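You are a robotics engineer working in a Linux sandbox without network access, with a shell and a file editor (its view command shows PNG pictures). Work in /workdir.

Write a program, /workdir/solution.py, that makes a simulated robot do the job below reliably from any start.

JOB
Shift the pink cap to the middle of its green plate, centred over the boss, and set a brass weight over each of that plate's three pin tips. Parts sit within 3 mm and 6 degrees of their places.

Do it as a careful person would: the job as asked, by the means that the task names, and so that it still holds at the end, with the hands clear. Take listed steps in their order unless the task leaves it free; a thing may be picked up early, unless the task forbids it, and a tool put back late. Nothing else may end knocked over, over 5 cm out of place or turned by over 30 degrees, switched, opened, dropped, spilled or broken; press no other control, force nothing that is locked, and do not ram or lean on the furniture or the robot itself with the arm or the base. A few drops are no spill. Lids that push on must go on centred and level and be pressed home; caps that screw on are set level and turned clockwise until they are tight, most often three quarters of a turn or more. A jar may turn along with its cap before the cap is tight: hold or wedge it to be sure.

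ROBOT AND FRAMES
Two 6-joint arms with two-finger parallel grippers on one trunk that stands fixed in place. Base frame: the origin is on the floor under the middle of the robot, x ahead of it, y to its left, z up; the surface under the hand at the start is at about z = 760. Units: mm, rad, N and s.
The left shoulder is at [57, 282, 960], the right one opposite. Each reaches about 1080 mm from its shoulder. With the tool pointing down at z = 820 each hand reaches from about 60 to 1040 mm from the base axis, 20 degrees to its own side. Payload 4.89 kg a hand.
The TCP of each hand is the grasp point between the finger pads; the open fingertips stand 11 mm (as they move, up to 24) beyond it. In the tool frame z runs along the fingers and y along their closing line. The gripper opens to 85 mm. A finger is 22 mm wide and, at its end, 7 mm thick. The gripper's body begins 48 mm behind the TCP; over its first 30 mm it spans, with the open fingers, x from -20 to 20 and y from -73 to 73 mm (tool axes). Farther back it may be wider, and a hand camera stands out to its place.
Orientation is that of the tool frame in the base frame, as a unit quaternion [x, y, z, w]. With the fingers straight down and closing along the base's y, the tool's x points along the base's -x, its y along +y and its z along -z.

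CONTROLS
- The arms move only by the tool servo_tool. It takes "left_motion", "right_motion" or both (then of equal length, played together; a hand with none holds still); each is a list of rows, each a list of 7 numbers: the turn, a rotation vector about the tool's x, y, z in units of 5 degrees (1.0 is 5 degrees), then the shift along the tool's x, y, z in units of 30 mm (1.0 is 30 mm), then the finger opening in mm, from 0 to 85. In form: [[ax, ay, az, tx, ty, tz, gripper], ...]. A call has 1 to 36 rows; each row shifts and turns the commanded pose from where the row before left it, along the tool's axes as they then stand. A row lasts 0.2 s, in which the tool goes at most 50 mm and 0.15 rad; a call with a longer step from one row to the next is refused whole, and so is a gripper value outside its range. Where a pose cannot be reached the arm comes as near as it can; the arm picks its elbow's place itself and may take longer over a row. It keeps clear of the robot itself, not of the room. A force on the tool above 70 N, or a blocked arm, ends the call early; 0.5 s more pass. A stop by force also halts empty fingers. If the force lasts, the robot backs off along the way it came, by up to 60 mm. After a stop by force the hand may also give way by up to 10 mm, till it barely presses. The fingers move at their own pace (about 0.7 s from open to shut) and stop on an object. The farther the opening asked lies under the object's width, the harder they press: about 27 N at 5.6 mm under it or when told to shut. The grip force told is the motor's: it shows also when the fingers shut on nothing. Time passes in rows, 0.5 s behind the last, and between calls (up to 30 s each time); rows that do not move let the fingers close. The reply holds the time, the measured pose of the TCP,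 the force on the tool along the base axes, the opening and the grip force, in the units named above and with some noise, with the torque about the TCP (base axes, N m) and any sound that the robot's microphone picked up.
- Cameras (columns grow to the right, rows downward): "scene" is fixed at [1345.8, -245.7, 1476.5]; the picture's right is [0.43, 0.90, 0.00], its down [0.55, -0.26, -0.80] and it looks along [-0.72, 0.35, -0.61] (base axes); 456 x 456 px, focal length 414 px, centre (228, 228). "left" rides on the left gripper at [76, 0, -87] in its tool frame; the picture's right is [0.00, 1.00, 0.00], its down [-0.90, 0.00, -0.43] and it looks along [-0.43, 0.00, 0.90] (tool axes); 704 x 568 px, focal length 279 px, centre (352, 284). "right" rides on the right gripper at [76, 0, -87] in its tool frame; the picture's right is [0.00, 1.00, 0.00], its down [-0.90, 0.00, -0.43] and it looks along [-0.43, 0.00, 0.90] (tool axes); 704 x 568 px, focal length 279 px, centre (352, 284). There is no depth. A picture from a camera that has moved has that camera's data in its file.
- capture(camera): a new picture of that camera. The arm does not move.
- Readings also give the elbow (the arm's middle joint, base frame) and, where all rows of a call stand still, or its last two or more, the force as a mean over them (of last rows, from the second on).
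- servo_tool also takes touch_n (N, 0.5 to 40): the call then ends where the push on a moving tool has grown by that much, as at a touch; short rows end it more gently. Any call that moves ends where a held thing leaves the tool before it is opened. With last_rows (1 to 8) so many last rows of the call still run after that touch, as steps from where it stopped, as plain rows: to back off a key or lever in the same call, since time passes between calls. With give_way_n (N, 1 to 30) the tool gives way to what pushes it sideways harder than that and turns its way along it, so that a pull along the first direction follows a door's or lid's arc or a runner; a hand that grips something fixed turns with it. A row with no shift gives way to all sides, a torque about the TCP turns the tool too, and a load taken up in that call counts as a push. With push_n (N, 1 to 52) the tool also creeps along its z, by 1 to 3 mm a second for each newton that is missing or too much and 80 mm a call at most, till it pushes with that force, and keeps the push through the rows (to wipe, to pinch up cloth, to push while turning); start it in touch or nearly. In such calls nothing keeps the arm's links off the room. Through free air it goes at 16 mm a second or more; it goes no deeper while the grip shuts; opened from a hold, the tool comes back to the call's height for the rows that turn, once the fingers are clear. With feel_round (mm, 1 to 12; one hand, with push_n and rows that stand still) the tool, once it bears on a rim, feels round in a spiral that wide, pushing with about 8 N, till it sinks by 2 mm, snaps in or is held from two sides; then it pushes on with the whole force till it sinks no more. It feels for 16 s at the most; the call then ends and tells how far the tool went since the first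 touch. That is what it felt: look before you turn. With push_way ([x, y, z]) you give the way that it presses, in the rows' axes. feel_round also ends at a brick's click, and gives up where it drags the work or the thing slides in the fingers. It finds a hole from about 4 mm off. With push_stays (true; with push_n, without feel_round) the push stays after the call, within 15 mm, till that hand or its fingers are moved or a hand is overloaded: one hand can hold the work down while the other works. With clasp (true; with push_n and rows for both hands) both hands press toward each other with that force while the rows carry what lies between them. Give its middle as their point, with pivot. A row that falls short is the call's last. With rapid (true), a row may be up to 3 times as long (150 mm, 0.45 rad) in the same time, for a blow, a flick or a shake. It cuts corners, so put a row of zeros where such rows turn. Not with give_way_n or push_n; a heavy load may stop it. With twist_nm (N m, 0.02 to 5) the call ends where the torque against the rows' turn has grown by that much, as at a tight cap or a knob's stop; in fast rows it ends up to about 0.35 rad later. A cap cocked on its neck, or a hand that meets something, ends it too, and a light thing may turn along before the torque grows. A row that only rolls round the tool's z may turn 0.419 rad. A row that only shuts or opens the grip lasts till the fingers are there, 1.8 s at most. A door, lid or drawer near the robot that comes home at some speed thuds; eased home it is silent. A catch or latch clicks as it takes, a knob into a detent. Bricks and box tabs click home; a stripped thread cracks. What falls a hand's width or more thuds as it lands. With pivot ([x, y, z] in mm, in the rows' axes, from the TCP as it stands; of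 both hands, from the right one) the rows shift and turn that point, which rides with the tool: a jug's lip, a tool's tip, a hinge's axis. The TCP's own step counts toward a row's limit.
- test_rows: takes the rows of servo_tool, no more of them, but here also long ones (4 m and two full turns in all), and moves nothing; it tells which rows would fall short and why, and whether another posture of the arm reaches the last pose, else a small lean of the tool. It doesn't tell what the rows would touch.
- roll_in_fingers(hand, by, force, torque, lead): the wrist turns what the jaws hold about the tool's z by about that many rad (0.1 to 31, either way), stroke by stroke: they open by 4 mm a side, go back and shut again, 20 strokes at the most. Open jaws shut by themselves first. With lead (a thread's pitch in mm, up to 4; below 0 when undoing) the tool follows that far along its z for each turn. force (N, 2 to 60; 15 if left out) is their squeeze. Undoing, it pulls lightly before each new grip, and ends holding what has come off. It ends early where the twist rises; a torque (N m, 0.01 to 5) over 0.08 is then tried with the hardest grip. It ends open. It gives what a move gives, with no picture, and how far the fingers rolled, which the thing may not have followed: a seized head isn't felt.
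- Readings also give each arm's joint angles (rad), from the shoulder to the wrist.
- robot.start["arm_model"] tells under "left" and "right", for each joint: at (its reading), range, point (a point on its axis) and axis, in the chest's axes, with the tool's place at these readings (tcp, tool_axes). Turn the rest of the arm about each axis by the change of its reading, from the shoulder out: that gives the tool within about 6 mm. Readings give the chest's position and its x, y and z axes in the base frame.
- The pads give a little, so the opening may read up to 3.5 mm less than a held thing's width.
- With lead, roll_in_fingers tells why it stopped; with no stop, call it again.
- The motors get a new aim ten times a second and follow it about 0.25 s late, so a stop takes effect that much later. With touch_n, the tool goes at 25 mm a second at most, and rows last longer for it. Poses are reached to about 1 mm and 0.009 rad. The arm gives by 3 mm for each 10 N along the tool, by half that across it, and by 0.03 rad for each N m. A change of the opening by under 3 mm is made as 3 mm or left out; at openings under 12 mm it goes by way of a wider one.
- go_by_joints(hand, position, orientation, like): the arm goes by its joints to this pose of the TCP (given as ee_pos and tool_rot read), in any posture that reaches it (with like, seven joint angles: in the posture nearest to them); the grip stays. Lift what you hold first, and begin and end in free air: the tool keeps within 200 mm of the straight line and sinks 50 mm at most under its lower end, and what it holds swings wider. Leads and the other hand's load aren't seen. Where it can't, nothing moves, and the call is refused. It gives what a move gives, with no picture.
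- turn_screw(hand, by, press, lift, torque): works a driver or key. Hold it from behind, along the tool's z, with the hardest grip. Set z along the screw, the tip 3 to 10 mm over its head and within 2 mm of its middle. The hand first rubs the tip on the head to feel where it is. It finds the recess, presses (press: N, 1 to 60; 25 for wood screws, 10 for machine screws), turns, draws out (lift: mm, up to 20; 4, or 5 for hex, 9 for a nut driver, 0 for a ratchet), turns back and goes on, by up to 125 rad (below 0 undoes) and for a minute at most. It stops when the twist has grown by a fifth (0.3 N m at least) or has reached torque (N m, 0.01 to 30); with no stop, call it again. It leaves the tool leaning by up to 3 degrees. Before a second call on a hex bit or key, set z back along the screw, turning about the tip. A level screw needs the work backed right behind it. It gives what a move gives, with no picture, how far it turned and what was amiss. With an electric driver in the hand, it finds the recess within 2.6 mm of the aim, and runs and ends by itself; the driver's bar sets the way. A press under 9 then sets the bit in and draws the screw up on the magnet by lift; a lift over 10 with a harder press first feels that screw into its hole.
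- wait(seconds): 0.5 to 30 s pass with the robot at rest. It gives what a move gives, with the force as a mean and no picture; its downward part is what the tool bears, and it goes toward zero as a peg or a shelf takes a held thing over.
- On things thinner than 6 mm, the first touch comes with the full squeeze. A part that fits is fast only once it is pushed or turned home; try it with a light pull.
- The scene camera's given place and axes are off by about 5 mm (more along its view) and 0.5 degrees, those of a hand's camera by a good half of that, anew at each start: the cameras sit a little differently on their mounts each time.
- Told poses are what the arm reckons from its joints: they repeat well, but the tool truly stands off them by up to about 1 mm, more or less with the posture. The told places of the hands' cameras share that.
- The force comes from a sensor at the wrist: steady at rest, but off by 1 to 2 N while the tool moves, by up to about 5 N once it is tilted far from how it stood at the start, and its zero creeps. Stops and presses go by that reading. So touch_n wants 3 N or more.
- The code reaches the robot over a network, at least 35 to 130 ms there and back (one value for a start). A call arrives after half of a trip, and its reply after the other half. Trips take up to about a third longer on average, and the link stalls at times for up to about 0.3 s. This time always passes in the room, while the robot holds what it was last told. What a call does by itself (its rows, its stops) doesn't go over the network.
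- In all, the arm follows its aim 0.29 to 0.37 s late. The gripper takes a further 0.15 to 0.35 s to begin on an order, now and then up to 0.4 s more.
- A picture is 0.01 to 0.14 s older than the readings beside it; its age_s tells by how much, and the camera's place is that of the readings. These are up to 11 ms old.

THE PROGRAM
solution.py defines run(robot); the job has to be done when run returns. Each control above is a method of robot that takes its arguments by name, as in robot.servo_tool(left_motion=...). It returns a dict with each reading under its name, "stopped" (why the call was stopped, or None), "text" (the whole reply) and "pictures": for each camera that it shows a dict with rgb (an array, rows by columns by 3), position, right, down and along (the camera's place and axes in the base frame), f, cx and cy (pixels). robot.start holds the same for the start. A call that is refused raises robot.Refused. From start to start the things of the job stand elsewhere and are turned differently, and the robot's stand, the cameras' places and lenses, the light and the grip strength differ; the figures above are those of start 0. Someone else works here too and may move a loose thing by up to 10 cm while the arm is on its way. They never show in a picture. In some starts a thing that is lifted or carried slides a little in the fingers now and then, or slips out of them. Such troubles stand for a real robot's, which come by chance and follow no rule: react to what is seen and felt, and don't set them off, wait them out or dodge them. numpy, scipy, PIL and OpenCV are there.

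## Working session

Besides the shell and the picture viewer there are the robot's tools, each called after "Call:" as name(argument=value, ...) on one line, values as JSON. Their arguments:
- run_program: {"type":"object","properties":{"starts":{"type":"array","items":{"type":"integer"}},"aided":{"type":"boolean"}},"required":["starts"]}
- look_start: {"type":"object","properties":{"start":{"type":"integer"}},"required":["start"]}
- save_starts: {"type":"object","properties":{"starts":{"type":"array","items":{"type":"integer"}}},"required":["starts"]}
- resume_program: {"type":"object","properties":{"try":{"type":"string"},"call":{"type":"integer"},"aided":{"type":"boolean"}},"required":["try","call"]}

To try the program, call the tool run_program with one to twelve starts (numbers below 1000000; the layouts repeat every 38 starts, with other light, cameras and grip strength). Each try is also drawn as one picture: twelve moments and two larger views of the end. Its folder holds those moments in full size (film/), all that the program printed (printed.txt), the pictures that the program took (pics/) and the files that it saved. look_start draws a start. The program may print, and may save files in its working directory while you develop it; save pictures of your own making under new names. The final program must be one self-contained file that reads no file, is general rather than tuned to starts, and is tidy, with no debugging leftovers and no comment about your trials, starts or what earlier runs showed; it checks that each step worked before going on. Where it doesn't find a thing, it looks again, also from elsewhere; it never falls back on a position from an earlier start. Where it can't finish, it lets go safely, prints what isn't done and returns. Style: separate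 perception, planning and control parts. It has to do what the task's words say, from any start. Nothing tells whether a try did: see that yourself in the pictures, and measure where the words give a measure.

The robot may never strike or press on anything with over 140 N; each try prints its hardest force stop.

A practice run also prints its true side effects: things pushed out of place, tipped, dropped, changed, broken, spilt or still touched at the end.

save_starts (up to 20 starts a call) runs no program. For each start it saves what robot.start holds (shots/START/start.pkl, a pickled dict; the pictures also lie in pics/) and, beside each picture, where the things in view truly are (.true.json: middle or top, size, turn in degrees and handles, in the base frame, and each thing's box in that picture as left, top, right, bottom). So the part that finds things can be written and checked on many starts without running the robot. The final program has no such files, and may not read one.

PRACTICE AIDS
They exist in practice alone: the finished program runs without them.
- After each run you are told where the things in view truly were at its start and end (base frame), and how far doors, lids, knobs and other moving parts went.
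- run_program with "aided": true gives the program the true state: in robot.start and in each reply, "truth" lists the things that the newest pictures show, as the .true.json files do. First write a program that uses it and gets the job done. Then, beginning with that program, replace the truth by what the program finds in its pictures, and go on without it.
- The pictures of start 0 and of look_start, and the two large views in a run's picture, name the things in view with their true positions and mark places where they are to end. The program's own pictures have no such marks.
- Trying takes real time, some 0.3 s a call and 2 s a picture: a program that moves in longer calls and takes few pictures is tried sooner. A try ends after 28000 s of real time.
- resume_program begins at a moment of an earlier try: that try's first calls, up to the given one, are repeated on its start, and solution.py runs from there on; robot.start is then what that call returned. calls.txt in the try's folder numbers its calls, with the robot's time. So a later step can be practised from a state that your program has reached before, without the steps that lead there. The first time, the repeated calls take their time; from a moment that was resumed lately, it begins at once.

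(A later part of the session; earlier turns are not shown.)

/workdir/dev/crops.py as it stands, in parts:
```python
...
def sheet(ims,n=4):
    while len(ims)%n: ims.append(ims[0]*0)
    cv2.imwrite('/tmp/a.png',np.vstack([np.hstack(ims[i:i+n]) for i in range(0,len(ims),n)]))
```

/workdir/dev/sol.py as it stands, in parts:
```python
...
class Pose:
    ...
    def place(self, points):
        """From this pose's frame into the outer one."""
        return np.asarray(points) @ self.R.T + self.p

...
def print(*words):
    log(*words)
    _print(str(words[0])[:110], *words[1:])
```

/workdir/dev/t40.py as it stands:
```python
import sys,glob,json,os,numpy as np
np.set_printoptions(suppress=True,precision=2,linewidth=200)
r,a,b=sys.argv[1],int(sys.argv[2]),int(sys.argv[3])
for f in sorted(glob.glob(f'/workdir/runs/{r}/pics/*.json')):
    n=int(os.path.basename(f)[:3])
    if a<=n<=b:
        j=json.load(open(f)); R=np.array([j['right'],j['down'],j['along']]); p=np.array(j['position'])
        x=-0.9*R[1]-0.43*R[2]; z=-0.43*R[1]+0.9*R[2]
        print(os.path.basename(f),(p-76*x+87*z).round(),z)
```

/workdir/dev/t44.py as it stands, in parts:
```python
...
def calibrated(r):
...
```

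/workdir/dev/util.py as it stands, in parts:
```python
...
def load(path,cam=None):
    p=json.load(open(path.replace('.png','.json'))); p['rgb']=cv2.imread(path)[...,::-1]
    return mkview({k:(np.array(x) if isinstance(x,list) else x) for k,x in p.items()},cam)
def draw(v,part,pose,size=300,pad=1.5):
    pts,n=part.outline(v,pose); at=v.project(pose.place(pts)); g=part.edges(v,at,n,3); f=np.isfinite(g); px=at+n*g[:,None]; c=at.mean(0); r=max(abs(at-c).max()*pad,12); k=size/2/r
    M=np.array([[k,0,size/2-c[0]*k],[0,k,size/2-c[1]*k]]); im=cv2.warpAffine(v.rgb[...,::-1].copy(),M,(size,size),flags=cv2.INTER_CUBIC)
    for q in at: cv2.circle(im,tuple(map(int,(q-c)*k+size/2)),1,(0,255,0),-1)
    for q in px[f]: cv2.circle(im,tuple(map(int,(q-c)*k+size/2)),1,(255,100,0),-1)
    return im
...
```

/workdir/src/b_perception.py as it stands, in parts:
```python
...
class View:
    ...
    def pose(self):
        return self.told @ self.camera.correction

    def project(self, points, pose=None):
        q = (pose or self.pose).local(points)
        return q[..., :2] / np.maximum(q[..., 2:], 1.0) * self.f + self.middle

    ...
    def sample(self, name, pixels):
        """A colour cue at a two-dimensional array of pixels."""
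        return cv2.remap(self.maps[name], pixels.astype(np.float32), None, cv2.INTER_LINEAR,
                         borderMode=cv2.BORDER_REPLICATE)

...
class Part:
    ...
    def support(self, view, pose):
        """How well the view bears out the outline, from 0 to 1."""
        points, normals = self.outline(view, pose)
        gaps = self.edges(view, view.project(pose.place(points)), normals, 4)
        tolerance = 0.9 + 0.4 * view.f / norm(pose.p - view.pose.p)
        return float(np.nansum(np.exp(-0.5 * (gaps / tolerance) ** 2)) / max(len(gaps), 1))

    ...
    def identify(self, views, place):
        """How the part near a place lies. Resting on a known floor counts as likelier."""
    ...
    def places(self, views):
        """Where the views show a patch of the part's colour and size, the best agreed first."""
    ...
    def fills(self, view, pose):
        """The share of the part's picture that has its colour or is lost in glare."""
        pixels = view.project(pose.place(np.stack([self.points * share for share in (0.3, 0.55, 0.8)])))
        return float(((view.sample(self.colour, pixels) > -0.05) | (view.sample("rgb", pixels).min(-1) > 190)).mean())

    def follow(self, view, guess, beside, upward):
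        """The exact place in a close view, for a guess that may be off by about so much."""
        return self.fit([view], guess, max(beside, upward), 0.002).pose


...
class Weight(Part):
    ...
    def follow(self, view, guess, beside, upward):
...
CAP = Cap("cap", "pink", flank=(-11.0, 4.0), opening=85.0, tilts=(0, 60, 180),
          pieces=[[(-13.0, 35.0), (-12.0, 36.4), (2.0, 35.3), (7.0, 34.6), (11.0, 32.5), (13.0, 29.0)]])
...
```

```bash
cd /workdir && python dev/t40.py 042_start416 0 60; cat dev/pics.py; ls runs/042_start416
```

```text
000_left.json [ 501.  252. 1105.] [-0.  0. -1.]
000_right.json [ 525. -191. 1138.] [-0.  0. -1.]
000_scene.json [ 900.  374. 1574.] [-0.62 -0.55 -0.55]
004_left.json [ 681.  165. 1001.] [ 0.33 -0.37 -0.86]
006_left.json [748. 317. 893.] [ 0.63 -0.43 -0.64]
009_left.json [822. 267. 893.] [ 0.21 -0.15 -0.96]
011_left.json [898. 288. 893.] [-0.04 -0.17 -0.98]
014_left.json [908. 230. 892.] [ 0.25  0.05 -0.96]
017_left.json [801. 212. 893.] [ 0.33 -0.37 -0.86]
019_left.json [623.  51. 893.] [ 0.33 -0.37 -0.87]
022_left.json [ 347.  244. 1090.] [ 0.08 -0.04 -0.99]
025_left.json [800.  42. 830.] [-0.09  0.24 -0.96]
030_left.json [813. 209. 893.] [ 0.33 -0.37 -0.87]
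032_left.json [636.  48. 893.] [ 0.34 -0.37 -0.86]
035_left.json [ 347.  243. 1091.] [ 0.08 -0.04 -0.99]
038_left.json [799.  42. 831.] [-0.09  0.24 -0.96]
043_left.json [813. 208. 893.] [ 0.33 -0.37 -0.87]
045_left.json [636.  47. 893.] [ 0.33 -0.37 -0.87]
048_left.json [ 348.  243. 1091.] [ 0.08 -0.04 -0.99]
051_left.json [800.  42. 830.] [-0.1   0.24 -0.96]
056_left.json [813. 208. 894.] [ 0.33 -0.37 -0.86]
058_left.json [636.  47. 893.] [ 0.34 -0.37 -0.87]
import sys,glob,cv2,numpy as np
# pics.py [crop] run:id ...
crop=sys.argv[1]=='crop'; ims=[]
for a in sys.argv[1+crop:]:
    r,ids=a.split(':')
    for n in ids.split(','):
        im=cv2.imread(glob.glob(f'/workdir/runs/{r}/pics/{int(n):03d}_*.png')[0])
        if crop: im=cv2.resize(im[250:450,252:452],(400,400),interpolation=cv2.INTER_CUBIC)
        else:
            b=np.zeros((568,704,3),'u1'); b[:im.shape[0],:im.shape[1]]=im; im=b
        cv2.putText(im,a.split('_')[1].split(':')[0]+' '+n,(5,20),0,.6,(0,255,255),2); ims.append(im)
n=4 if crop else 2
while len(ims)%n: ims.append(ims[0]*0)
cv2.imwrite('/tmp/a.png',np.vstack([np.hstack(ims[i:i+n]) for i in range(0,len(ims),n)]))
calls.txt
film
film.png
pics
printed.txt
solution.py
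```

```bash
cd /workdir && python dev/t40.py 042_start416 60 150; python dev/pics.py 042_start416:17,19,25,38; grep -n "def fills" -A22 src/b_perception.py; cat dev/t44.py
```

```text
061_left.json [ 347.  242. 1091.] [ 0.08 -0.04 -0.99]
064_left.json [800.  41. 830.] [-0.1   0.24 -0.96]
069_left.json [814. 208. 894.] [ 0.34 -0.37 -0.86]
071_left.json [636.  47. 893.] [ 0.34 -0.37 -0.86]
073_left.json [ 348.  242. 1091.] [ 0.08 -0.04 -0.99]
076_left.json [799.  42. 830.] [-0.09  0.24 -0.96]
080_left.json [813. 209. 894.] [ 0.33 -0.37 -0.86]
083_left.json [635.  48. 894.] [ 0.33 -0.37 -0.87]
085_left.json [ 347.  244. 1091.] [ 0.08 -0.04 -0.99]
088_left.json [800.  42. 830.] [-0.1   0.24 -0.96]
092_left.json [813. 208. 894.] [ 0.33 -0.37 -0.86]
094_left.json [635.  48. 893.] [ 0.33 -0.37 -0.87]
097_left.json [ 347.  244. 1090.] [ 0.08 -0.04 -0.99]
100_left.json [797.  41. 831.] [ 0.07  0.2  -0.97]
103_left.json [798.  41. 787.] [ 0.07  0.21 -0.97]
110_left.json [405. 228. 806.] [-0.13  0.13 -0.98]
116_left.json [445. 352. 893.] [-0. -0. -1.]
119_left.json [315. 147. 893.] [-0.2   0.17 -0.96]
121_left.json [ 346.  245. 1091.] [ 0.07 -0.04 -0.99]
123_left.json [404. 221. 831.] [-0.24  0.72 -0.64]
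126_left.json [403. 222. 787.] [-0.23  0.73 -0.64]
133_left.json [408. 213. 821.] [-0.47  0.81 -0.35]
140_left.json [464. 347. 892.] [-0. -0. -1.]
142_left.json [307. 152. 893.] [-0.2   0.17 -0.96]
144_left.json [405. 213. 828.] [-0.13  0.12 -0.98]
148_left.json [456. 330. 893.] [-0.01 -0.   -1.  ]
384:    def fills(self, view, pose):
385-        """The share of the part's picture that has its colour or is lost in glare."""
386-        pixels = view.project(pose.place(np.stack([self.points * share for share in (0.3, 0.55, 0.8)])))
387-        return float(((view.sample(self.colour, pixels) > -0.05) | (view.sample("rgb", pixels).min(-1) > 190)).mean())
388-
389-    def follow(self, view, guess, beside, upward):
390-        """The exact place in a close view, for a guess that may be off by about so much."""
391-        return self.fit([view], guess, max(beside, upward), 0.002).pose
392-
393-
394-class Cap(Part):
395-    """The cap. Seen from its open end, the rim is brighter than the hollow within."""
396-
397-    def likeness(self, views, pose):
398-        circle = level(np.arange(48) * np.pi / 24)
399-        rings = np.stack([circle * r - UP * self.half_height for r in (33.6, 29.5)])
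400-        contrasts = []
401-        for view in views:
402-            if unit(pose.p - view.pose.p) @ pose.axis > 0.3:
403-                rim, hollow = np.log(view.sample("rgb", view.project(pose.place(rings)))[..., 0] + 8)
404-                contrasts.append(np.median(rim - hollow))
405-        return float(np.clip(np.mean(contrasts) - 0.12, -0.15, 0.15)) if contrasts else 0.0
406-
from util import *
import sys
def pics(r): return sorted(p for p in glob.glob(f'{r}/pics/*_left.png') if not os.path.basename(p).startswith('000'))
def calibrated(r):
    P=pics(r); cam=Camera(); v=load(P[0],cam)
    eye=v.pose; near=v.on_level(v.middle+[0,-84],BENCH_Z)
    plate=Plate.search(v,near)
    if not plate: return None
    plate=Plate(Pose(np.r_[plate.pose.p[:2],Plate.HEIGHT],plate.pose.R))
    vs=[load(p,cam) for p in P[1:5]]
    pose,ag=plate.fit(vs,8.0,3*DEG,calibrate=cam)
    return cam if ag>=320 else None
if __name__=='__main__':
  for r in sorted(sum((glob.glob(f'/workdir/runs/{a}*') for a in sys.argv[1:]),[])):
    try: cam=calibrated(r)
    except Exception as e: cam=None
    if not cam: print(r,'no calibration'); continue
    P=pics(r)[5:]; num=lambda p:int(os.path.basename(p)[:3]); n=0; hits=[]
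    if '037_start4' in r: P=P[-7:]
    for a,b in zip(P,P[1:]):
        ja,jb=[json.load(open(x.replace('.png','.json')))['position'] for x in (a,b)]
        if num(b)-num(a)>3 or not 130<norm(np.subtract(ja,jb))<260 or abs(ja[2]-jb[2])>5: continue
        views=[load(a,cam),load(b,cam)]; caps=CAP.places(views)[:2]; n+=1
        if not caps: continue
        for w in WEIGHT.places(views)[:6]:
            if any(apart(w,c)<50 for c in caps):
                s=WEIGHT.identify(views,w); hits.append((num(a),w.round(),s.pose.p.round(1),round(s.score,2)))
    print(os.path.basename(r),n,*[h for h in hits if h[-1]>0.4],len(hits),flush=True)
```

View /tmp/a.png

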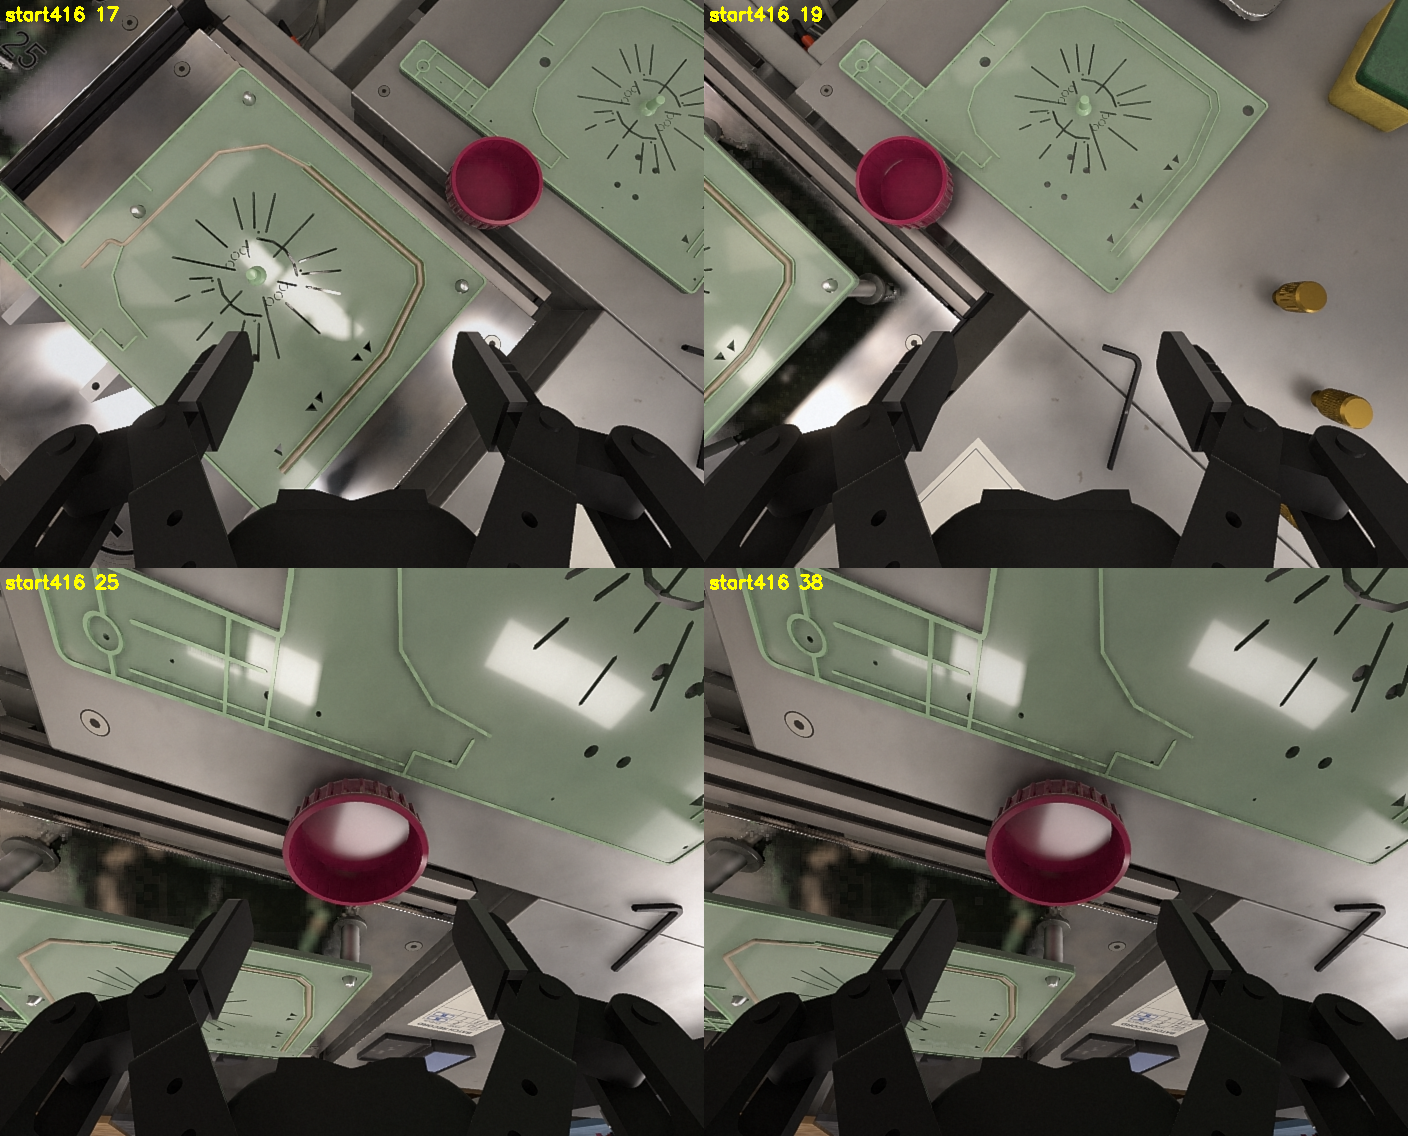

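```bash
cd /workdir && sed -n 1,140p src/b_perception.py
```

```text
# ======================================================================================
# Perception
# ======================================================================================

class Camera:
    """How a camera truly sits, as a correction to its told pose."""

    def __init__(self):
        self.correction = Pose()


class View:
    """One picture, with its camera's geometry and the colour cues drawn from it."""

    def __init__(self, picture, camera):
        self.camera, self.f = camera, picture["f"]
        self.middle = np.array([picture["cx"], picture["cy"]]) - 0.5
        axes = np.column_stack([picture[k] for k in ("right", "down", "along")])
        self.told = Pose(picture["position"], Rotation.from_matrix(axes).as_matrix())
        rgb = cv2.GaussianBlur(np.asarray(picture["rgb"], np.float32), (0, 0), 0.5)
        self.size = np.array(rgb.shape[1::-1])
        logs = np.log(rgb + 8)
        lit = logs[..., 0] > np.median(logs[..., 0])
        cast = np.median(logs[lit] - logs[lit].mean(1, keepdims=True), axis=0)
        red, green, blue = np.moveaxis(logs - np.clip(cast, -0.05, 0.05), -1, 0)
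        self.maps = {
            "light": logs.mean(-1),
            "rgb": rgb,
            "warm": red - green,
            "green": green - (red + blue) / 2,
            "pink": np.minimum(red - green - 0.26, 0.45 * (red - green) - (green - blue) - 0.08),
            "brass": np.minimum(green - blue - 0.3, 2 * np.minimum(
                red - green + 0.04, 0.85 * (green - blue) - (red - green))),
        }

    @property
    def pose(self):
        return self.told @ self.camera.correction

    def project(self, points, pose=None):
        q = (pose or self.pose).local(points)
        return q[..., :2] / np.maximum(q[..., 2:], 1.0) * self.f + self.middle

    def ray(self, pixel):
        return unit(self.pose.R @ np.r_[(pixel - self.middle) / self.f, 1.0])

    def on_level(self, pixel, z):
        """Where the pixel's ray comes down to this height, or None."""
        ray, origin = self.ray(pixel), self.pose.p
        return origin + ray * (z - origin[2]) / ray[2] if ray[2] < -0.2 and origin[2] > z else None

    def shows(self, pixels):
        return ((pixels > 1) & (pixels < self.size - 2)).all(-1)

    def sample(self, name, pixels):
        """A colour cue at a two-dimensional array of pixels."""
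        return cv2.remap(self.maps[name], pixels.astype(np.float32), None, cv2.INTER_LINEAR,
                         borderMode=cv2.BORDER_REPLICATE)

    def blobs(self, name):
        """Middle and area of each patch of this colour."""
        mask = cv2.morphologyEx((self.maps[name] > 0).astype(np.uint8), cv2.MORPH_OPEN, np.ones((3, 3)))
        _, _, stats, middles = cv2.connectedComponentsWithStats(mask)
        return list(zip(middles[1:], stats[1:, cv2.CC_STAT_AREA]))


def robust_step(misfit, offset, spread, scale):
    """One reweighted Gauss-Newton step for misfit(step), in pixels, with a prior.

    The parameters stand off their prior by offset, and the prior has the given spread.
    """
    r = misfit(np.zeros(len(spread)))
    slopes = np.column_stack([(misfit(e) - r) / 1e-4 for e in np.eye(len(spread)) * 1e-4])
    weights = 1 / (1 + (r / scale) ** 2) ** 2
    normal = slopes.T @ (slopes * weights[:, None]) + np.diag(1 / spread ** 2)
    return -np.linalg.solve(normal, slopes.T @ (weights * r) + offset / spread ** 2)


# ---- The plate -----------------------------------------------------------------------

class Plate:
    """The glued plate. Its frame has the origin at the foot of the boss and x toward the tab.

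    It rides on a drawer that runs along its y: pull tells how far that is out, shut is the pose with it home.
    """

    HEIGHT = BENCH_Z + 42.0
    PINS = np.array([[96.9, -93.4, 0.0], [96.9, 23.9, 0.0], [-114.8, -93.1, 0.0]])
    PIN_HEIGHT = 5.0
    SLOT, GLUE, EDGE, HOLE = range(4)
    LINES = {
        SLOT: [(-60.4, -0.2, -28.4, 0.1), (-52.5, -30.1, -31.1, -17.5), (-41.9, -42.7, -23.1, -22.3),
               (-29.0, -52.2, -15.5, -27.5), (0.1, -59.8, 0.1, -29.4), (31.1, -52.1, 16.3, -26.9),
               (43.5, -42.5, 24.8, -23.8), (51.1, -29.7, 30.7, -17.2), (29.4, -0.6, 60.2, 0.2),
               (23.0, 12.6, 53.4, 30.6), (22.4, 22.4, 33.3, 33.3), (25.1, 41.3, 30.0, 51.4),
               (0.0, 44.2, -0.5, 60.2), (-15.6, 28.5, -29.8, 52.5), (-24.3, 23.1, -38.6, 38.6),
               (-21.6, 12.6, -51.1, 31.1)],
        GLUE: [(-105.0, 81.6, -105.4, -19.4), (-104.7, -23.8, -91.6, -72.4), (-77.6, -84.3, 27.0, -83.4),
               (31.0, -82.6, 56.3, -77.1), (69.8, -66.1, 82.8, -50.2), (84.8, -45.8, 86.7, 45.6),
               (97.2, 53.8, 97.3, 76.6)],
        EDGE: [(-126.7, 106.6, -127.2, -103.4), (-119.0, -109.2, 113.0, -110.0),
               (119.4, -103.4, 119.6, 72.6), (113.0, 114.3, -119.0, 114.4)],
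    }
    LINE_HEIGHT = {SLOT: 0.7, GLUE: 1.2, EDGE: 1.7}

    def __init__(self, pose, pull=0.0):
        self.pose, self.pull, self.shut = pose, pull, pose @ Pose((0.0, -pull, 0.0))
        marks = []
        for kind, lines in self.LINES.items():
            z = self.LINE_HEIGHT[kind]
            for x0, y0, x1, y1 in lines:
                a, b = np.array([x0, y0, z]), np.array([x1, y1, z])
                count = int(norm(b - a) / (6 if kind == self.EDGE else 3))
                marks += [(p, unit(cross(b - a, UP)), kind) for p in np.linspace(a, b, count)]
        for pin in self.PINS:
            marks += [(pin + 4.6 * level(a) + 0.7 * UP, level(a), self.HOLE) for a in np.arange(16) * np.pi / 8]
        self.points, self.normals, self.kinds = (np.array(column) for column in zip(*marks))

    def pulled(self, pull):
        """The plate as it stands with the drawer so far out."""
        return Plate(self.shut @ Pose((0.0, pull, 0.0)), pull)

    @classmethod
    def search(cls, view, near):
        """The best match for slots and glue bead within 300 mm of a place, or None."""
        cell, span, half = 1.5, 290, 84
        steps = np.arange(-span, span + 1) * cell
        grid = np.stack(np.meshgrid(near[0] + steps, near[1] + steps, [cls.HEIGHT], indexing="ij"), -1)[:, :, 0]
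        pixels = view.project(grid)
        green = (cv2.medianBlur(view.sample("green", pixels), 5) > 0.05).astype(np.uint8)
        green = cv2.morphologyEx(green, cv2.MORPH_CLOSE, np.ones((9, 9))) * view.shows(pixels)
        dark = cv2.morphologyEx(view.sample("light", pixels), cv2.MORPH_BLACKHAT, np.ones((5, 5)))
        tan = cv2.morphologyEx(view.sample("warm", pixels), cv2.MORPH_TOPHAT, np.ones((7, 7)))
        cues = {cls.SLOT: cv2.GaussianBlur(np.minimum(dark / 0.3, 1) * green, (0, 0), 1.2),
                cls.GLUE: cv2.GaussianBlur(np.minimum(tan / 0.15, 1) * green, (0, 0), 1.2)}
        model, matches = cls(Pose()), []
        for yaw in np.arange(-20, 20.1, 2.5) * DEG:
            score = 0.0
            for kind, cue in cues.items():
                cells = np.rint(Pose().spun(yaw).place(model.points[model.kinds == kind]) / cell).astype(int)
```

```bash
cd /workdir && sed -n 265,450p src/b_perception.py; cat dev/util.py
```

```text
            ends = np.cumsum(lengths)
            at = np.arange(0, ends[-1], spacing + 1e-6)
            k = np.searchsorted(ends, at)
            share = (1 - (ends[k] - at) / lengths[k])[:, None]
            pixels = hull[k] + sides[k] * share
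            free = np.array([all(other is hull or cv2.pointPolygonTest(other, pixel, True) < -0.5
                                 for other in hulls) for pixel in pixels.tolist()])
            points.append((piece[order[k]] * (1 - share) + piece[np.roll(order, -1)[k]] * share)[free])
            normals.append((sides[k, ::-1] * [1, -1] / lengths[k, None])[free])
        return np.concatenate(points), np.concatenate(normals)

    def edges(self, view, pixels, normals, reach):
        """How far along each normal the part's colour ends; NaN where it doesn't within reach."""
        if not len(pixels):
            return np.zeros(0)
        step, rim = 0.5, 5
        across = np.arange(-int(reach / step) - rim, int(reach / step) + rim + 1) * step
        lines = pixels[:, None] + across[:, None] * normals[:, None]
        inside = view.sample(self.colour, lines) > 0
        ends = inside[:, :-2 * rim] & inside[:, rim:-rim] & ~inside[:, rim + 1:1 - rim] & ~inside[:, 2 * rim:]
        i, j = np.arange(len(lines)), np.where(ends, abs(across[rim:-rim]), np.inf).argmin(1) + rim
        ramp = view.sample("rgb", lines[i[:, None], j[:, None] + np.arange(-rim, rim + 1)])
        ramp -= ramp[:, -2:].mean(1, keepdims=True)
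        contrast = ramp[:, :2].mean(1, keepdims=True)
        cover = np.clip((ramp * contrast).sum(2) / ((contrast ** 2).sum(2) + 1e-6), 0, 1)
        gaps = across[j] + step * (cover.sum(1) - rim - 0.5)
        return np.where(ends.any(1) & view.shows(lines[i, j]), gaps, np.nan)

    def support(self, view, pose):
        """How well the view bears out the outline, from 0 to 1."""
        points, normals = self.outline(view, pose)
        gaps = self.edges(view, view.project(pose.place(points)), normals, 4)
        tolerance = 0.9 + 0.4 * view.f / norm(pose.p - view.pose.p)
        return float(np.nansum(np.exp(-0.5 * (gaps / tolerance) ** 2)) / max(len(gaps), 1))

    def fit(self, views, guess, spread, turn, reach=5.0):
        """The pose near the guess whose outline suits the views, with its support.

        Spread and turn tell how far the guess may be off, along and about its own axes;
        reach is how far from its outline an edge is sought.
        """
        pose, spreads = guess, np.r_[np.broadcast_to(spread, 3), np.broadcast_to(turn, 2), 0.0] + 1e-6
        for share in (1, 1, 0.6, 0.4, 0.25, 0.15, 0.1):
            traced, scales = [], []
            for view in views:
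                span = max(reach * share * view.f / norm(pose.p - view.pose.p), 2.5)
                points, normals = self.outline(view, pose)
                pixels = view.project(pose.place(points))
                gaps = self.edges(view, pixels, normals, span)
                found = np.isfinite(gaps)
                wanted = (pixels * normals).sum(1) + gaps
                traced.append((view, view.pose, points[found], normals[found], wanted[found]))
                scales += [0.7 * span] * found.sum()

            def misfit(step):
                moved = pose.nudged(step)
                return np.concatenate([(view.project(moved.place(points), eye) * normals).sum(1) - wanted
                                       for view, eye, points, normals, wanted in traced])

            for _ in range(2):
                pose = pose.nudged(robust_step(misfit, guess.step_to(pose), spreads, np.array(scales)))
        supports = sorted(self.support(view, pose) for view in views)
        return Sighting(pose, float(np.mean(supports[len(supports) // 3:])))

    def fit_resting(self, views, guess, reach=5.0):
        """A fit in which the part keeps the guess's height and tilt."""
        if abs(guess.axis[2]) > 0.5:
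            return self.fit(views, guess, (10.0, 10.0, 0.2), 0.002, reach)
        return self.fit(views, Pose.along(guess.p, guess.axis), (0.2, 10.0, 10.0), (0.5, 0.002), reach)

    def likeness(self, views, pose):
        """What the inside of the outline says for this pose, to be added to its support."""
        return 0.0

    def identify(self, views, place):
        """How the part near a place lies. Resting on a known floor counts as likelier."""
        def judged(sighting, bonus=0.0):
            return Sighting(sighting.pose, sighting.score + bonus + self.likeness(views, sighting.pose))

        reach = 0.7 * self.radius
        axes = [UP, -UP] + [level(a) + UP * rise for rise in (-1, 0, 1) for a in np.arange(6) * np.pi / 3]
        rough = max((self.fit(views, Pose.along(place, axis), 10.0, 0.5, reach) for axis in axes),
                    key=lambda sighting: sighting.score).pose
        options = [judged(self.fit(views, pose, 10.0, 0.5)) for pose in (rough, rough.flipped())]
        sideways = level(np.arctan2(rough.axis[1], rough.axis[0]))
        for floor, likelihood in self.FLOORS.items():
            for axis in UP, -UP, sideways, -sideways:
                guess = self.resting(rough.p, axis, floor)
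                if abs(guess.p[2] - rough.p[2]) < 16:
                    bonus = self.RESTING_BONUS * likelihood + 0.04 * (axis is UP)
                    options.append(judged(self.fit_resting(views, guess, reach), bonus))
        return max(options, key=lambda sighting: sighting.score)

    def places(self, views):
        """Where the views show a patch of the part's colour and size, the best agreed first."""
        heights = np.arange(BENCH_Z, Plate.HEIGHT + 45, 4.0)
        patches = [[pixel for pixel, area in view.blobs(self.colour) if self._has_size(view, pixel, area)]
                   for view in views]
        rays = [(view.pose.p, np.array([view.ray(pixel) for pixel in pixels]))
                for view, pixels in zip(views, patches) if pixels]

        def agreement(place):
            misses = [np.linalg.norm(np.cross(ways, place - eye), axis=1).min() for eye, ways in rays]
            return sum(1 / (1 + (miss / self.radius) ** 2) for miss in misses) - 5e-4 * abs(place[2] - BENCH_Z - 15)

        ranked = sorted((max((view.on_level(pixel, z) for z in heights), key=agreement)
                         for view, pixels in zip(views, patches) for pixel in pixels), key=agreement, reverse=True)
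        places = []
        for place in ranked:
            if is_new(place, places, 1.6 * self.radius):
                places.append(place)
        return places

    def _has_size(self, view, pixel, area):
        place = view.on_level(pixel, BENCH_Z + 30)
        if place is None:
            return False
        return 0.2 < area / cv2.contourArea(cv2.convexHull(view.project(place + self.points).astype(np.float32))) < 2.6

    def fills(self, view, pose):
        """The share of the part's picture that has its colour or is lost in glare."""
        pixels = view.project(pose.place(np.stack([self.points * share for share in (0.3, 0.55, 0.8)])))
        return float(((view.sample(self.colour, pixels) > -0.05) | (view.sample("rgb", pixels).min(-1) > 190)).mean())

    def follow(self, view, guess, beside, upward):
        """The exact place in a close view, for a guess that may be off by about so much."""
        return self.fit([view], guess, max(beside, upward), 0.002).pose


class Cap(Part):
    """The cap. Seen from its open end, the rim is brighter than the hollow within."""

    def likeness(self, views, pose):
        circle = level(np.arange(48) * np.pi / 24)
        rings = np.stack([circle * r - UP * self.half_height for r in (33.6, 29.5)])
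        contrasts = []
        for view in views:
            if unit(pose.p - view.pose.p) @ pose.axis > 0.3:
                rim, hollow = np.log(view.sample("rgb", view.project(pose.place(rings)))[..., 0] + 8)
                contrasts.append(np.median(rim - hollow))
        return float(np.clip(np.mean(contrasts) - 0.12, -0.15, 0.15)) if contrasts else 0.0


class Weight(Part):
    """A weight. From close by its side mirrors the room, so there it is known by its creases."""

    FLOORS = {**Part.FLOORS, Plate.HEIGHT + 26.0: 1.0}  # it may also have fallen on the cap
    RESTING_BONUS = 0.15
    CREASES = [(15.0, 10.8, (90, 45)), (13.5, 12.0, (45, 0)), (-6.3, 12.0, (0, -90))]

    def likeness(self, views, pose):
        """Wood has nearly the hue of brass, but is paler; and the end in sight has to be the right one."""
        inside = pose.place(self.points[None] * 0.5)
        richest = max(np.percentile(view.sample(self.colour, view.project(inside)), 75) for view in views)
        ends = [self._end_suits(view, pose) for view in views]
        return float(np.clip(richest - 0.25, -0.2, 0.0)) - 0.3 * (False in ends and True not in ends)

    def _end_suits(self, view, pose):
        """Whether the end in sight is plain if it is the top, and not if it has the bore. None from the side."""
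        facing = unit(view.pose.p - pose.p) @ pose.axis
        rings = np.multiply.outer((1.5, 3.0, 4.5, 6.0), level(np.arange(24) * np.pi / 12))
        light = view.sample("light", view.project(pose.place(rings + UP * np.sign(facing) * self.half_height)))
        return bool((light.std() < 0.15) == (facing > 0)) if abs(facing) > 0.45 else None

    def creases(self, view, pose):
        """Points on the creases in sight, and the normals of the creases in the picture.

        A crease is a ring (z, radius) between two faces whose normals rise by the given degrees.
        """
        circle, eye = level(np.arange(60) * np.pi / 30), pose.local(view.pose.p)
        points, ways = [], []
        for z, radius, rises in self.CREASES:
            ring = circle * radius + UP * z
            facing = [((circle * np.cos(rise * DEG) + UP * np.sin(rise * DEG)) * (eye - ring)).sum(1) for rise in rises]
            in_sight = np.max(facing, 0) > 5
            points.append(ring[in_sight])
            ways.append(np.cross(UP, circle[in_sight]))
        points, ways = np.concatenate(points), np.concatenate(ways)
        along = view.project(pose.place(points + 0.1 * ways)) - view.project(pose.place(points))
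        return pose.place(points), along[:, ::-1] * [1, -1] / np.linalg.norm(along, axis=1, keepdims=True)

    def follow(self, view, guess, beside, upward):
        points, normals = self.creases(view, guess)
        step, reach, pixels = 0.25, 80, view.project(points)
        lines = view.sample("rgb", pixels[:, None] + step * np.arange(-reach, reach + 1)[:, None] * normals[:, None])
        slope = np.linalg.norm(gaussian_filter1d(lines, 0.5 / step, axis=1, order=1), axis=2) / step
import pickle,json,glob,os,cv2,numpy as np,time
from sol import *
import builtins; print=builtins.print
np.set_printoptions(suppress=True,precision=2,linewidth=200)
def truth(s):
    seen={}
    for c in ('scene','left','right'):
        for t in json.load(open(f'/workdir/shots/{s}/pics/000_{c}.true.json'))['things']:
            seen[(t['name'],tuple(t['centre']))]=t
    return list(seen.values())
def off(s): return np.array([t for t in truth(s%38) if t['name']=='hex key'][0]['centre'])-[650,65,762]
def start(s): return pickle.load(open(f'/workdir/shots/{s}/start.pkl','rb'))
def mkview(p,cam=None):
    v=View(p,cam or Camera()); v.rgb=p['rgb']; return v
def load(path,cam=None):
    p=json.load(open(path.replace('.png','.json'))); p['rgb']=cv2.imread(path)[...,::-1]
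    return mkview({k:(np.array(x) if isinstance(x,list) else x) for k,x in p.items()},cam)
def draw(v,part,pose,size=300,pad=1.5):
    pts,n=part.outline(v,pose); at=v.project(pose.place(pts)); g=part.edges(v,at,n,3); f=np.isfinite(g); px=at+n*g[:,None]; c=at.mean(0); r=max(abs(at-c).max()*pad,12); k=size/2/r
    M=np.array([[k,0,size/2-c[0]*k],[0,k,size/2-c[1]*k]]); im=cv2.warpAffine(v.rgb[...,::-1].copy(),M,(size,size),flags=cv2.INTER_CUBIC)
    for q in at: cv2.circle(im,tuple(map(int,(q-c)*k+size/2)),1,(0,255,0),-1)
    for q in px[f]: cv2.circle(im,tuple(map(int,(q-c)*k+size/2)),1,(255,100,0),-1)
    return im
def sheet(ims,n,path='/tmp/a.png'):
    ims=list(ims)
    while len(ims)%n: ims.append(ims[0]*0)
    cv2.imwrite(path,np.vstack([np.hstack(ims[i:i+n]) for i in range(0,len(ims),n)]))
```

```bash
cd /workdir && sh dev/build.sh; cat > dev/t50.py <<'E'
from t44 import *
r='/workdir/runs/042_start416'
cam=calibrated(r)
vs=[load(f'{r}/pics/{n:03d}_left.png',cam) for n in (17,19)]
pl=CAP.places(vs); s=CAP.identify(vs,pl[0]); print(s.pose.p,s.pose.axis,s.score)
ims=[]
for n in (25,38,51,64,76,88,100,103):
    v=load(f'{r}/pics/{n:03d}_left.png',cam)
    f=CAP.follow(v,s.pose,1.5,0.3)
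    px=v.project(s.pose.place(np.stack([CAP.points*k for k in (0.3,0.55,0.8)])))
    rgb=v.sample('rgb',px); bad=~((v.sample('pink',px)>-0.05)|(rgb.min(-1)>190))
    print(n,'fills',round(CAP.fills(v,s.pose),2),'support',round(CAP.support(v,s.pose),2),round(CAP.support(v,f),2),f.p-s.pose.p,'bad rgb',np.percentile(rgb[bad].min(-1),[5,50,95]) if bad.any() else None, np.median(rgb[bad],0) if bad.any() else None)
    ims.append(draw(v,CAP,f))
sheet(ims,4)
E
cd dev && python t50.py; sed -n 225,262p ../src/b_perception.py; sed -n 450,480p ../src/b_perception.py
```

```text
[797.77  43.54 773.44] [ 0.  0. -1.] 0.9982594343805875
25 fills 0.6 support 0.67 0.89 [ 1.07 -0.79  1.61] bad rgb [131.95 169.48 180.11] [189.89 170.51 169.66]
38 fills 0.62 support 0.64 0.9 [ 1.1  -0.73  1.76] bad rgb [120.09 154.7  163.33] [173.37 155.35 154.74]
51 fills 0.61 support 0.71 0.92 [ 0.97 -0.75  1.53] bad rgb [121.12 157.08 166.16] [176.82 158.09 157.3 ]
64 fills 0.62 support 0.69 0.9 [ 0.97 -0.51  1.64] bad rgb [134.89 179.25 187.31] [200.31 180.48 179.28]
76 fills 0.63 support 0.73 0.92 [ 0.81 -0.78  1.54] bad rgb [134.56 174.34 183.64] [194.87 175.11 174.55]
88 fills 0.61 support 0.65 0.9 [ 1.14 -0.68  1.67] bad rgb [136.68 177.09 186.58] [197.78 178.1  177.09]
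100 fills 1.0 support 0.7 0.78 [ 0.39 -1.06  1.35] bad rgb None None
103 fills 0.93 support 0.5 0.79 [ 1.5  -1.21  0.72] bad rgb [127.34 168.29 182.72] [193.16 171.24 168.29]
# ---- The cap and the weights ---------------------------------------------------------

Sighting = namedtuple("Sighting", "pose score")


class Part:
    """A turned part, known by its colour and outline. Its frame is at its middle, z to its top."""

    FLOORS = {BENCH_Z: 1.0, Plate.HEIGHT: 1.0, BENCH_Z + 4.7: 0.45}  # how likely each is; the last is the blank plate
    RESTING_BONUS = 0.06

    def __init__(self, name, colour, pieces, flank, opening, tilts):
        """Each piece is convex and given as rings (z, radius); the flank is the span of z to grip.

        The tilts (degrees from upright) are those at which it may be set down on the bench.
        """
        self.name, self.colour, self.flank, self.opening, self.tilts = name, colour, flank, opening, tilts
        circle = level(np.arange(40) * np.pi / 20)
        self.pieces = [np.concatenate([circle * r + UP * z for z, r in rings]) for rings in pieces]
        self.points = np.concatenate(self.pieces)
        self.radius, self.half_height = self.points[:, 0].max(), self.points[:, 2].max()

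    def foot(self, pose):
        """The height of its lowest point."""
        return pose.place(self.points)[:, 2].min()

    def resting(self, place, axis, floor):
        pose = Pose.along(place, axis)
        return pose.shifted(UP * (floor - self.foot(pose)))

    def outline(self, view, pose, count=72):
        """Points of the part that lie on its outline in the view, and the outline's normals."""
        flat = [view.project(pose.place(piece)).astype(np.float32) for piece in self.pieces]
        orders = [cv2.convexHull(pixels, returnPoints=False).ravel() for pixels in flat]
        hulls = [pixels[order] for pixels, order in zip(flat, orders)]
        spacing = max(cv2.arcLength(hull, True) for hull in hulls) / count
        points, normals = [], []
        for piece, order, hull in zip(self.pieces, orders, hulls):
        slope = np.linalg.norm(gaussian_filter1d(lines, 0.5 / step, axis=1, order=1), axis=2) / step
        contrast = slope / (gaussian_filter1d(lines.max(2), 1.5 / step, axis=1) + 25)
        strength = contrast / (contrast + 0.13)
        spread, best = np.array([beside, beside, upward]), np.zeros(3)
        cube = np.stack(np.meshgrid(*[np.linspace(-1, 1, 13)] * 3), -1).reshape(-1, 3)
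        for share in 3.0, 0.6, 0.15:
            shifts = best + cube * spread * share
            across = ((view.project(points + shifts[:, None]) - pixels) * normals).sum(-1)
            at = np.clip(np.rint(across / step).astype(int) + reach, 0, 2 * reach)
            scores = strength[np.arange(len(points)), at].mean(1) - 0.007 * ((shifts / spread) ** 2).sum(1)
            best = shifts[scores.argmax()]
        return guess.shifted(best)


CAP = Cap("cap", "pink", flank=(-11.0, 4.0), opening=85.0, tilts=(0, 60, 180),
          pieces=[[(-13.0, 35.0), (-12.0, 36.4), (2.0, 35.3), (7.0, 34.6), (11.0, 32.5), (13.0, 29.0)]])
WEIGHT = Weight("weight", "brass", flank=(-4.5, 13.5), opening=38.0, tilts=(0, 90, 180),
                pieces=[[(-6.0, 11.0), (-5.0, 11.9), (13.7, 11.9), (15.0, 10.8)], [(-15.0, 7.2), (-6.0, 7.2)]])


def is_bare(view, spot, part, pose):
    """Whether the view shows plain bench all round a spot, with nothing on it but the part at this pose."""
    xs, ys = np.arange(-80, 81, 2.0), np.arange(-130, 131, 2.0)
    pixels = view.project(spot + np.stack(np.meshgrid(xs, ys, [0.0]), -1)[:, :, 0])
    light = cv2.medianBlur(view.sample("light", pixels), 5)
    edges = cv2.morphologyEx(light, cv2.MORPH_GRADIENT, np.ones((3, 3))) > 0.15
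    middle, radius = cv2.minEnclosingCircle(view.project(pose.place(part.points)).astype(np.float32))
    edges &= np.linalg.norm(pixels - middle, axis=-1) > radius + 15
    return bool(view.shows(pixels).all() and edges.sum() < 12)
```

View /tmp/a.png

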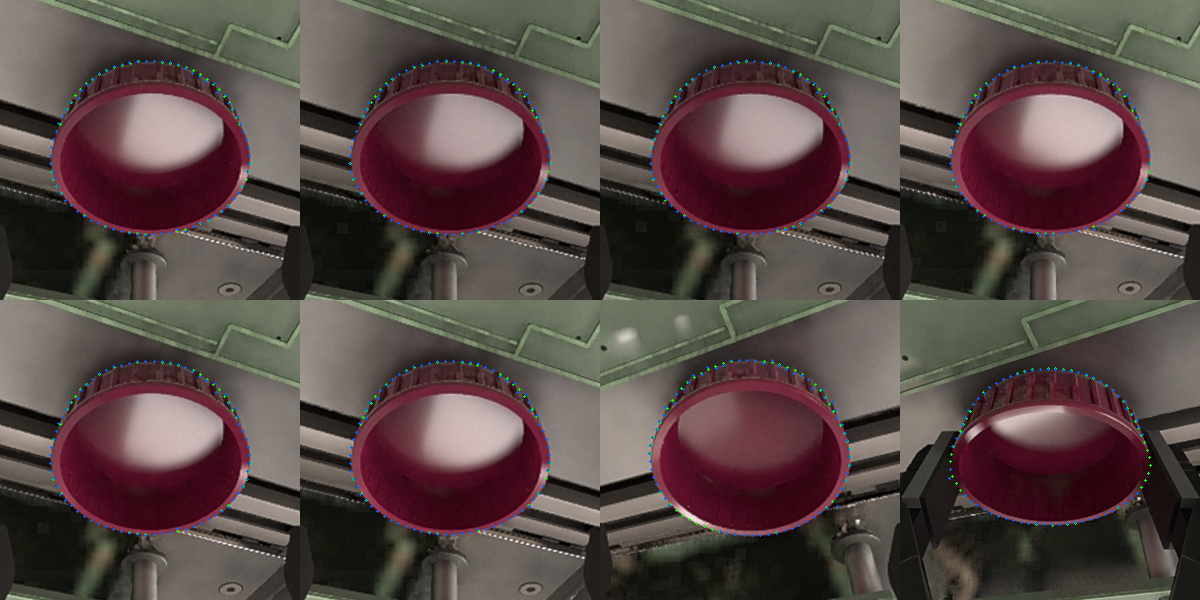

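```bash
cd /workdir && grep -c "no longer where\|does not sit" runs/*/printed.txt | grep -v ":0"; echo; cat runs/0[3-4]*/printed.txt | sed 's/[0-9.]\+/N/g' | sort | uniq -c | sort -rn | head -30; sed -n 1,40p runs/042_start416/calls.txt
```

```text
runs/016_start156/printed.txt:1
runs/016_start157/printed.txt:1
runs/016_start168/printed.txt:1
runs/016_start169/printed.txt:1
runs/019_start1/printed.txt:1
runs/022_start5/printed.txt:1
runs/023_start171/printed.txt:1
runs/023_start173/printed.txt:1
runs/024_start186/printed.txt:1
runs/024_start188/printed.txt:1
runs/024_start189/printed.txt:1
runs/024_start191/printed.txt:1
runs/024_start192/printed.txt:1
runs/024_start194/printed.txt:1
runs/025_start214/printed.txt:1
runs/025_start232/printed.txt:1
runs/026_start195/printed.txt:1
runs/026_start196/printed.txt:1
runs/026_start200/printed.txt:1
runs/026_start203/printed.txt:1
runs/026_start205/printed.txt:1
runs/027_start196/printed.txt:1
runs/027_start200/printed.txt:1
runs/027_start312/printed.txt:1
runs/029_start10/printed.txt:1
runs/029_start11/printed.txt:1
runs/029_start5/printed.txt:1
runs/030_start11/printed.txt:1
runs/030_start6/printed.txt:1
runs/031_start381/printed.txt:1
runs/032_start392/printed.txt:1
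runs/032_start394/printed.txt:1
runs/032_start396/printed.txt:1
runs/032_start400/printed.txt:1
runs/032_start402/printed.txt:1
runs/037_start4/printed.txt:45
runs/039_start406/printed.txt:1
runs/039_start407/printed.txt:1
runs/039_start409/printed.txt:1
runs/039_start414/printed.txt:1
runs/042_start416/printed.txt:7
runs/042_start424/printed.txt:1

     54 Trouble: stopped in row N (left hand): the held thing left the toolN
     53 Done: the cap and the three weights are in placeN
     52 Trouble: the cap is no longer where it was seenN
     13 Trouble: the weight is no longer where it was seenN
     10 Trouble: the weight does not come to rest at its placeN
      8 moving to (-N, N) True
      6 There is no weight that can be takenN
      4 moving to (-N, -N) True
      4 Trouble: stopped in row N (right hand): the held thing left the toolN
      3 Not done: a weight over the near corner pinN
      2 [[N, N, N]]
      2 [([N, N, N], N), ([N, N, N], N), ([N, -N, N], N)]
      2 [([N, N, N], N), ([N, -N, N], N), ([N, N, N], N)]
      2 Trouble: the left hand did not get where it was sentN
      2 Trouble: the cap slipped out of the fingersN
      1 right_wrist_torque: [-N, N, N]
      1 right_tool_rot: [-N, N, N, N]
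      1 right_opening: N
      1 right_mean force: [N, N, -N]
      1 right_joint angles: [-N, -N, N, N, N, N, -N]
      1 right_finger_force: N
      1 right_elbow: [-N, -N, N]
      1 right_ee_pos: [N, -N, N]
      1 right_contact_force: [N, N, -N]
      1 left_wrist_torque: [-N, N, -N]
      1 left_tool_rot: [N, -N, N, N]
      1 left_opening: N
      1 left_mean force: [-N, N, N]
      1 left_joint angles: [N, N, N, N, N, N, N]
      1 left_finger_force: N
1 4.2 s servo_tool
2 9.8 s servo_tool
3 9.8 s capture
4 13.2 s servo_tool
5 13.3 s capture
6 16.0 s servo_tool
7 16.1 s capture
8 19.9 s servo_tool
9 19.9 s capture
10 23.7 s servo_tool
11 23.8 s capture
12 32.8 s servo_tool
13 32.9 s capture
14 35.8 s servo_tool
15 35.9 s capture
16 41.3 s servo_tool
17 41.4 s capture
18 64.8 s servo_tool
19 64.9 s capture
20 66.4 s servo_tool
21 68.9 s servo_tool
22 75.9 s servo_tool
23 76.0 s capture
24 78.9 s servo_tool
25 79.0 s capture
26 84.8 s servo_tool
27 84.9 s capture
28 109.3 s servo_tool
29 109.4 s capture
30 111.0 s servo_tool
31 113.5 s servo_tool
32 120.8 s servo_tool
33 120.8 s capture
34 123.8 s servo_tool
35 123.9 s capture
36 129.5 s servo_tool
37 129.7 s capture
38 155.1 s servo_tool
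39 155.2 s capture
40 156.7 s servo_tool
```

```bash
cd /workdir && grep -n "class Planner" -A150 src/c_planning.py
```

```text
237:class Planner:
238-    """Chooses arm, grasp and tool poses to bring one kind of part from one pose to another."""
239-
240-    MOST_LEAN = 72 * DEG
241-
242-    def __init__(self, part, arms):
243-        self.part, self.arms = part, arms
244-        self.grasps, self.balls = Gripper.grasps(part), Gripper.balls(part)
245-
246-    def stance(self, arm, grasp, pose, surroundings):
247-        """The best tool pose for this grasp of the part at this pose, or None."""
248-        tools = pose @ SPINS @ grasp
249-        lean, skew = np.arccos(np.clip(-tools.axis[:, 2], -1, 1)), abs(tools.R[:, 2, 1])
250-        usable = (lean < self.MOST_LEAN) & (skew < 0.26)
251-        if not usable.any():
252-            return None
253-        posture = arm.posture(tools)
254-        usable &= surroundings.admits(arm, posture) & arm.allows(arm.posture(tools.at_height(CRUISE_Z)))
255-        k = np.flatnonzero(usable)
256-        if not len(k):
257-            return None
258-        middles, radii = arm.balls(posture)
259-        middles = np.concatenate([middles[k], self.balls[:, :3] @ tools.R[k].transpose(0, 2, 1) + tools.p[k, None]], 1)
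260-        radii = np.r_[radii, self.balls[:, 3]]
261-        clear = surroundings.clearance(middles, radii, self.part, pose)
262-        least, bulk = clear.min(1), clear[:, radii > 0].min(1)
263-        roll, slack = posture.angles[2, k] * np.sign(arm.offset), posture.slack[k]
264-        cost = (np.maximum(6 - least, 0) + 0.05 * np.maximum(12 - least, 0) + 0.02 * np.maximum(50 - bulk, 0)
265-                + 0.15 * np.maximum(25 - slack, 0) + 0.3 * np.maximum(5 - slack, 0) + 6 * skew[k]
266-                + 0.6 * abs(lean[k] - 15 * DEG) + 0.15 * abs(roll - 2.6) + 10 * np.maximum(abs(roll) - 2.92, 0))
267-        cost[(least < 2.5) | (bulk < 8)] = np.inf
268-        best = cost.argmin()
269-        return Stance(Pose(tools.p[k[best]], tools.R[k[best]]), cost[best]) if np.isfinite(cost[best]) else None
270-
271-    def _from_above(self, grasp, *poses):
272-        """Whether the grasp can come from far enough above with the part at each of the poses."""
273-        return all(abs(angle(grasp.axis, -UP) - angle(pose.axis, UP)) < self.MOST_LEAN for pose in poses)
274-
275-    def reaches(self, source, target, surroundings):
276-        """Whether there is any move from source to target in one grasp."""
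277-        return any(all(self.stance(arm, grasp.tool, pose, surroundings) for pose in (target, source))
278-                   for grasp in self.grasps if self._from_above(grasp.tool, source, target) for arm in self.arms)
279-
280-    def direct(self, source, target, surroundings):
281-        """The best move from source to target in one grasp, or None."""
282-        best, grasps = None, [grasp for grasp in self.grasps if self._from_above(grasp.tool, source, target)]
283-        for handicap, arm in enumerate(self.arms):
284-            for grasp in grasps:
285-                limit = (best.cost if best else np.inf) - grasp.cost - 1.5 * handicap
286-                if limit <= 0:
287-                    break
288-                put = self.stance(arm, grasp.tool, target, surroundings)
289-                pick = put and put.cost < limit and self.stance(arm, grasp.tool, source, surroundings)
290-                if pick and put.cost + pick.cost < limit:
291-                    cost = grasp.cost + put.cost + pick.cost + 1.5 * handicap
292-                    way = surroundings.way(arm, pick.tool, put.tool)
293-                    best = Move(arm, self.part, source, pick.tool, target, put.tool, way, cost)
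294-        return best
295-
296-    def detour(self, source, surroundings):
297-        """A move to a bare spot that leaves the part more upright or easier to take, or None.
298-
299-        No grasp turns the cap right over, but set on its rim past its balance it settles on its mouth.
300-        """
301-        for tilt in np.multiply(self.part.tilts, DEG):
302-            spots = [spot for spot in surroundings.bare
303-                     if tilt < angle(source.axis, UP) - 20 * DEG or is_new(spot, [source.p])]
304-            azimuths = np.multiply((120, -120, 90, -90) if np.sin(tilt) > 0.1 else (0,), DEG)
305-            for spot, azimuth in product(spots, azimuths):
306-                rest = self.part.resting(spot, UP * np.cos(tilt) + level(azimuth) * np.sin(tilt), BENCH_Z)
307-                move = self.direct(source, rest, surroundings)
308-                if move:
309-                    return move
310-        return None
311-
312-
313-def aligned(tool, held, target):
314-    """The tool pose nearest to this one that has the held part exactly at the target."""
315-    now = tool @ held
316-    R = rotation(cross(now.axis, target.axis) / np.sinc(angle(now.axis, target.axis) / np.pi)) @ tool.R
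317-    return Pose(target.p - R @ held.p, R)
318-
319-
```

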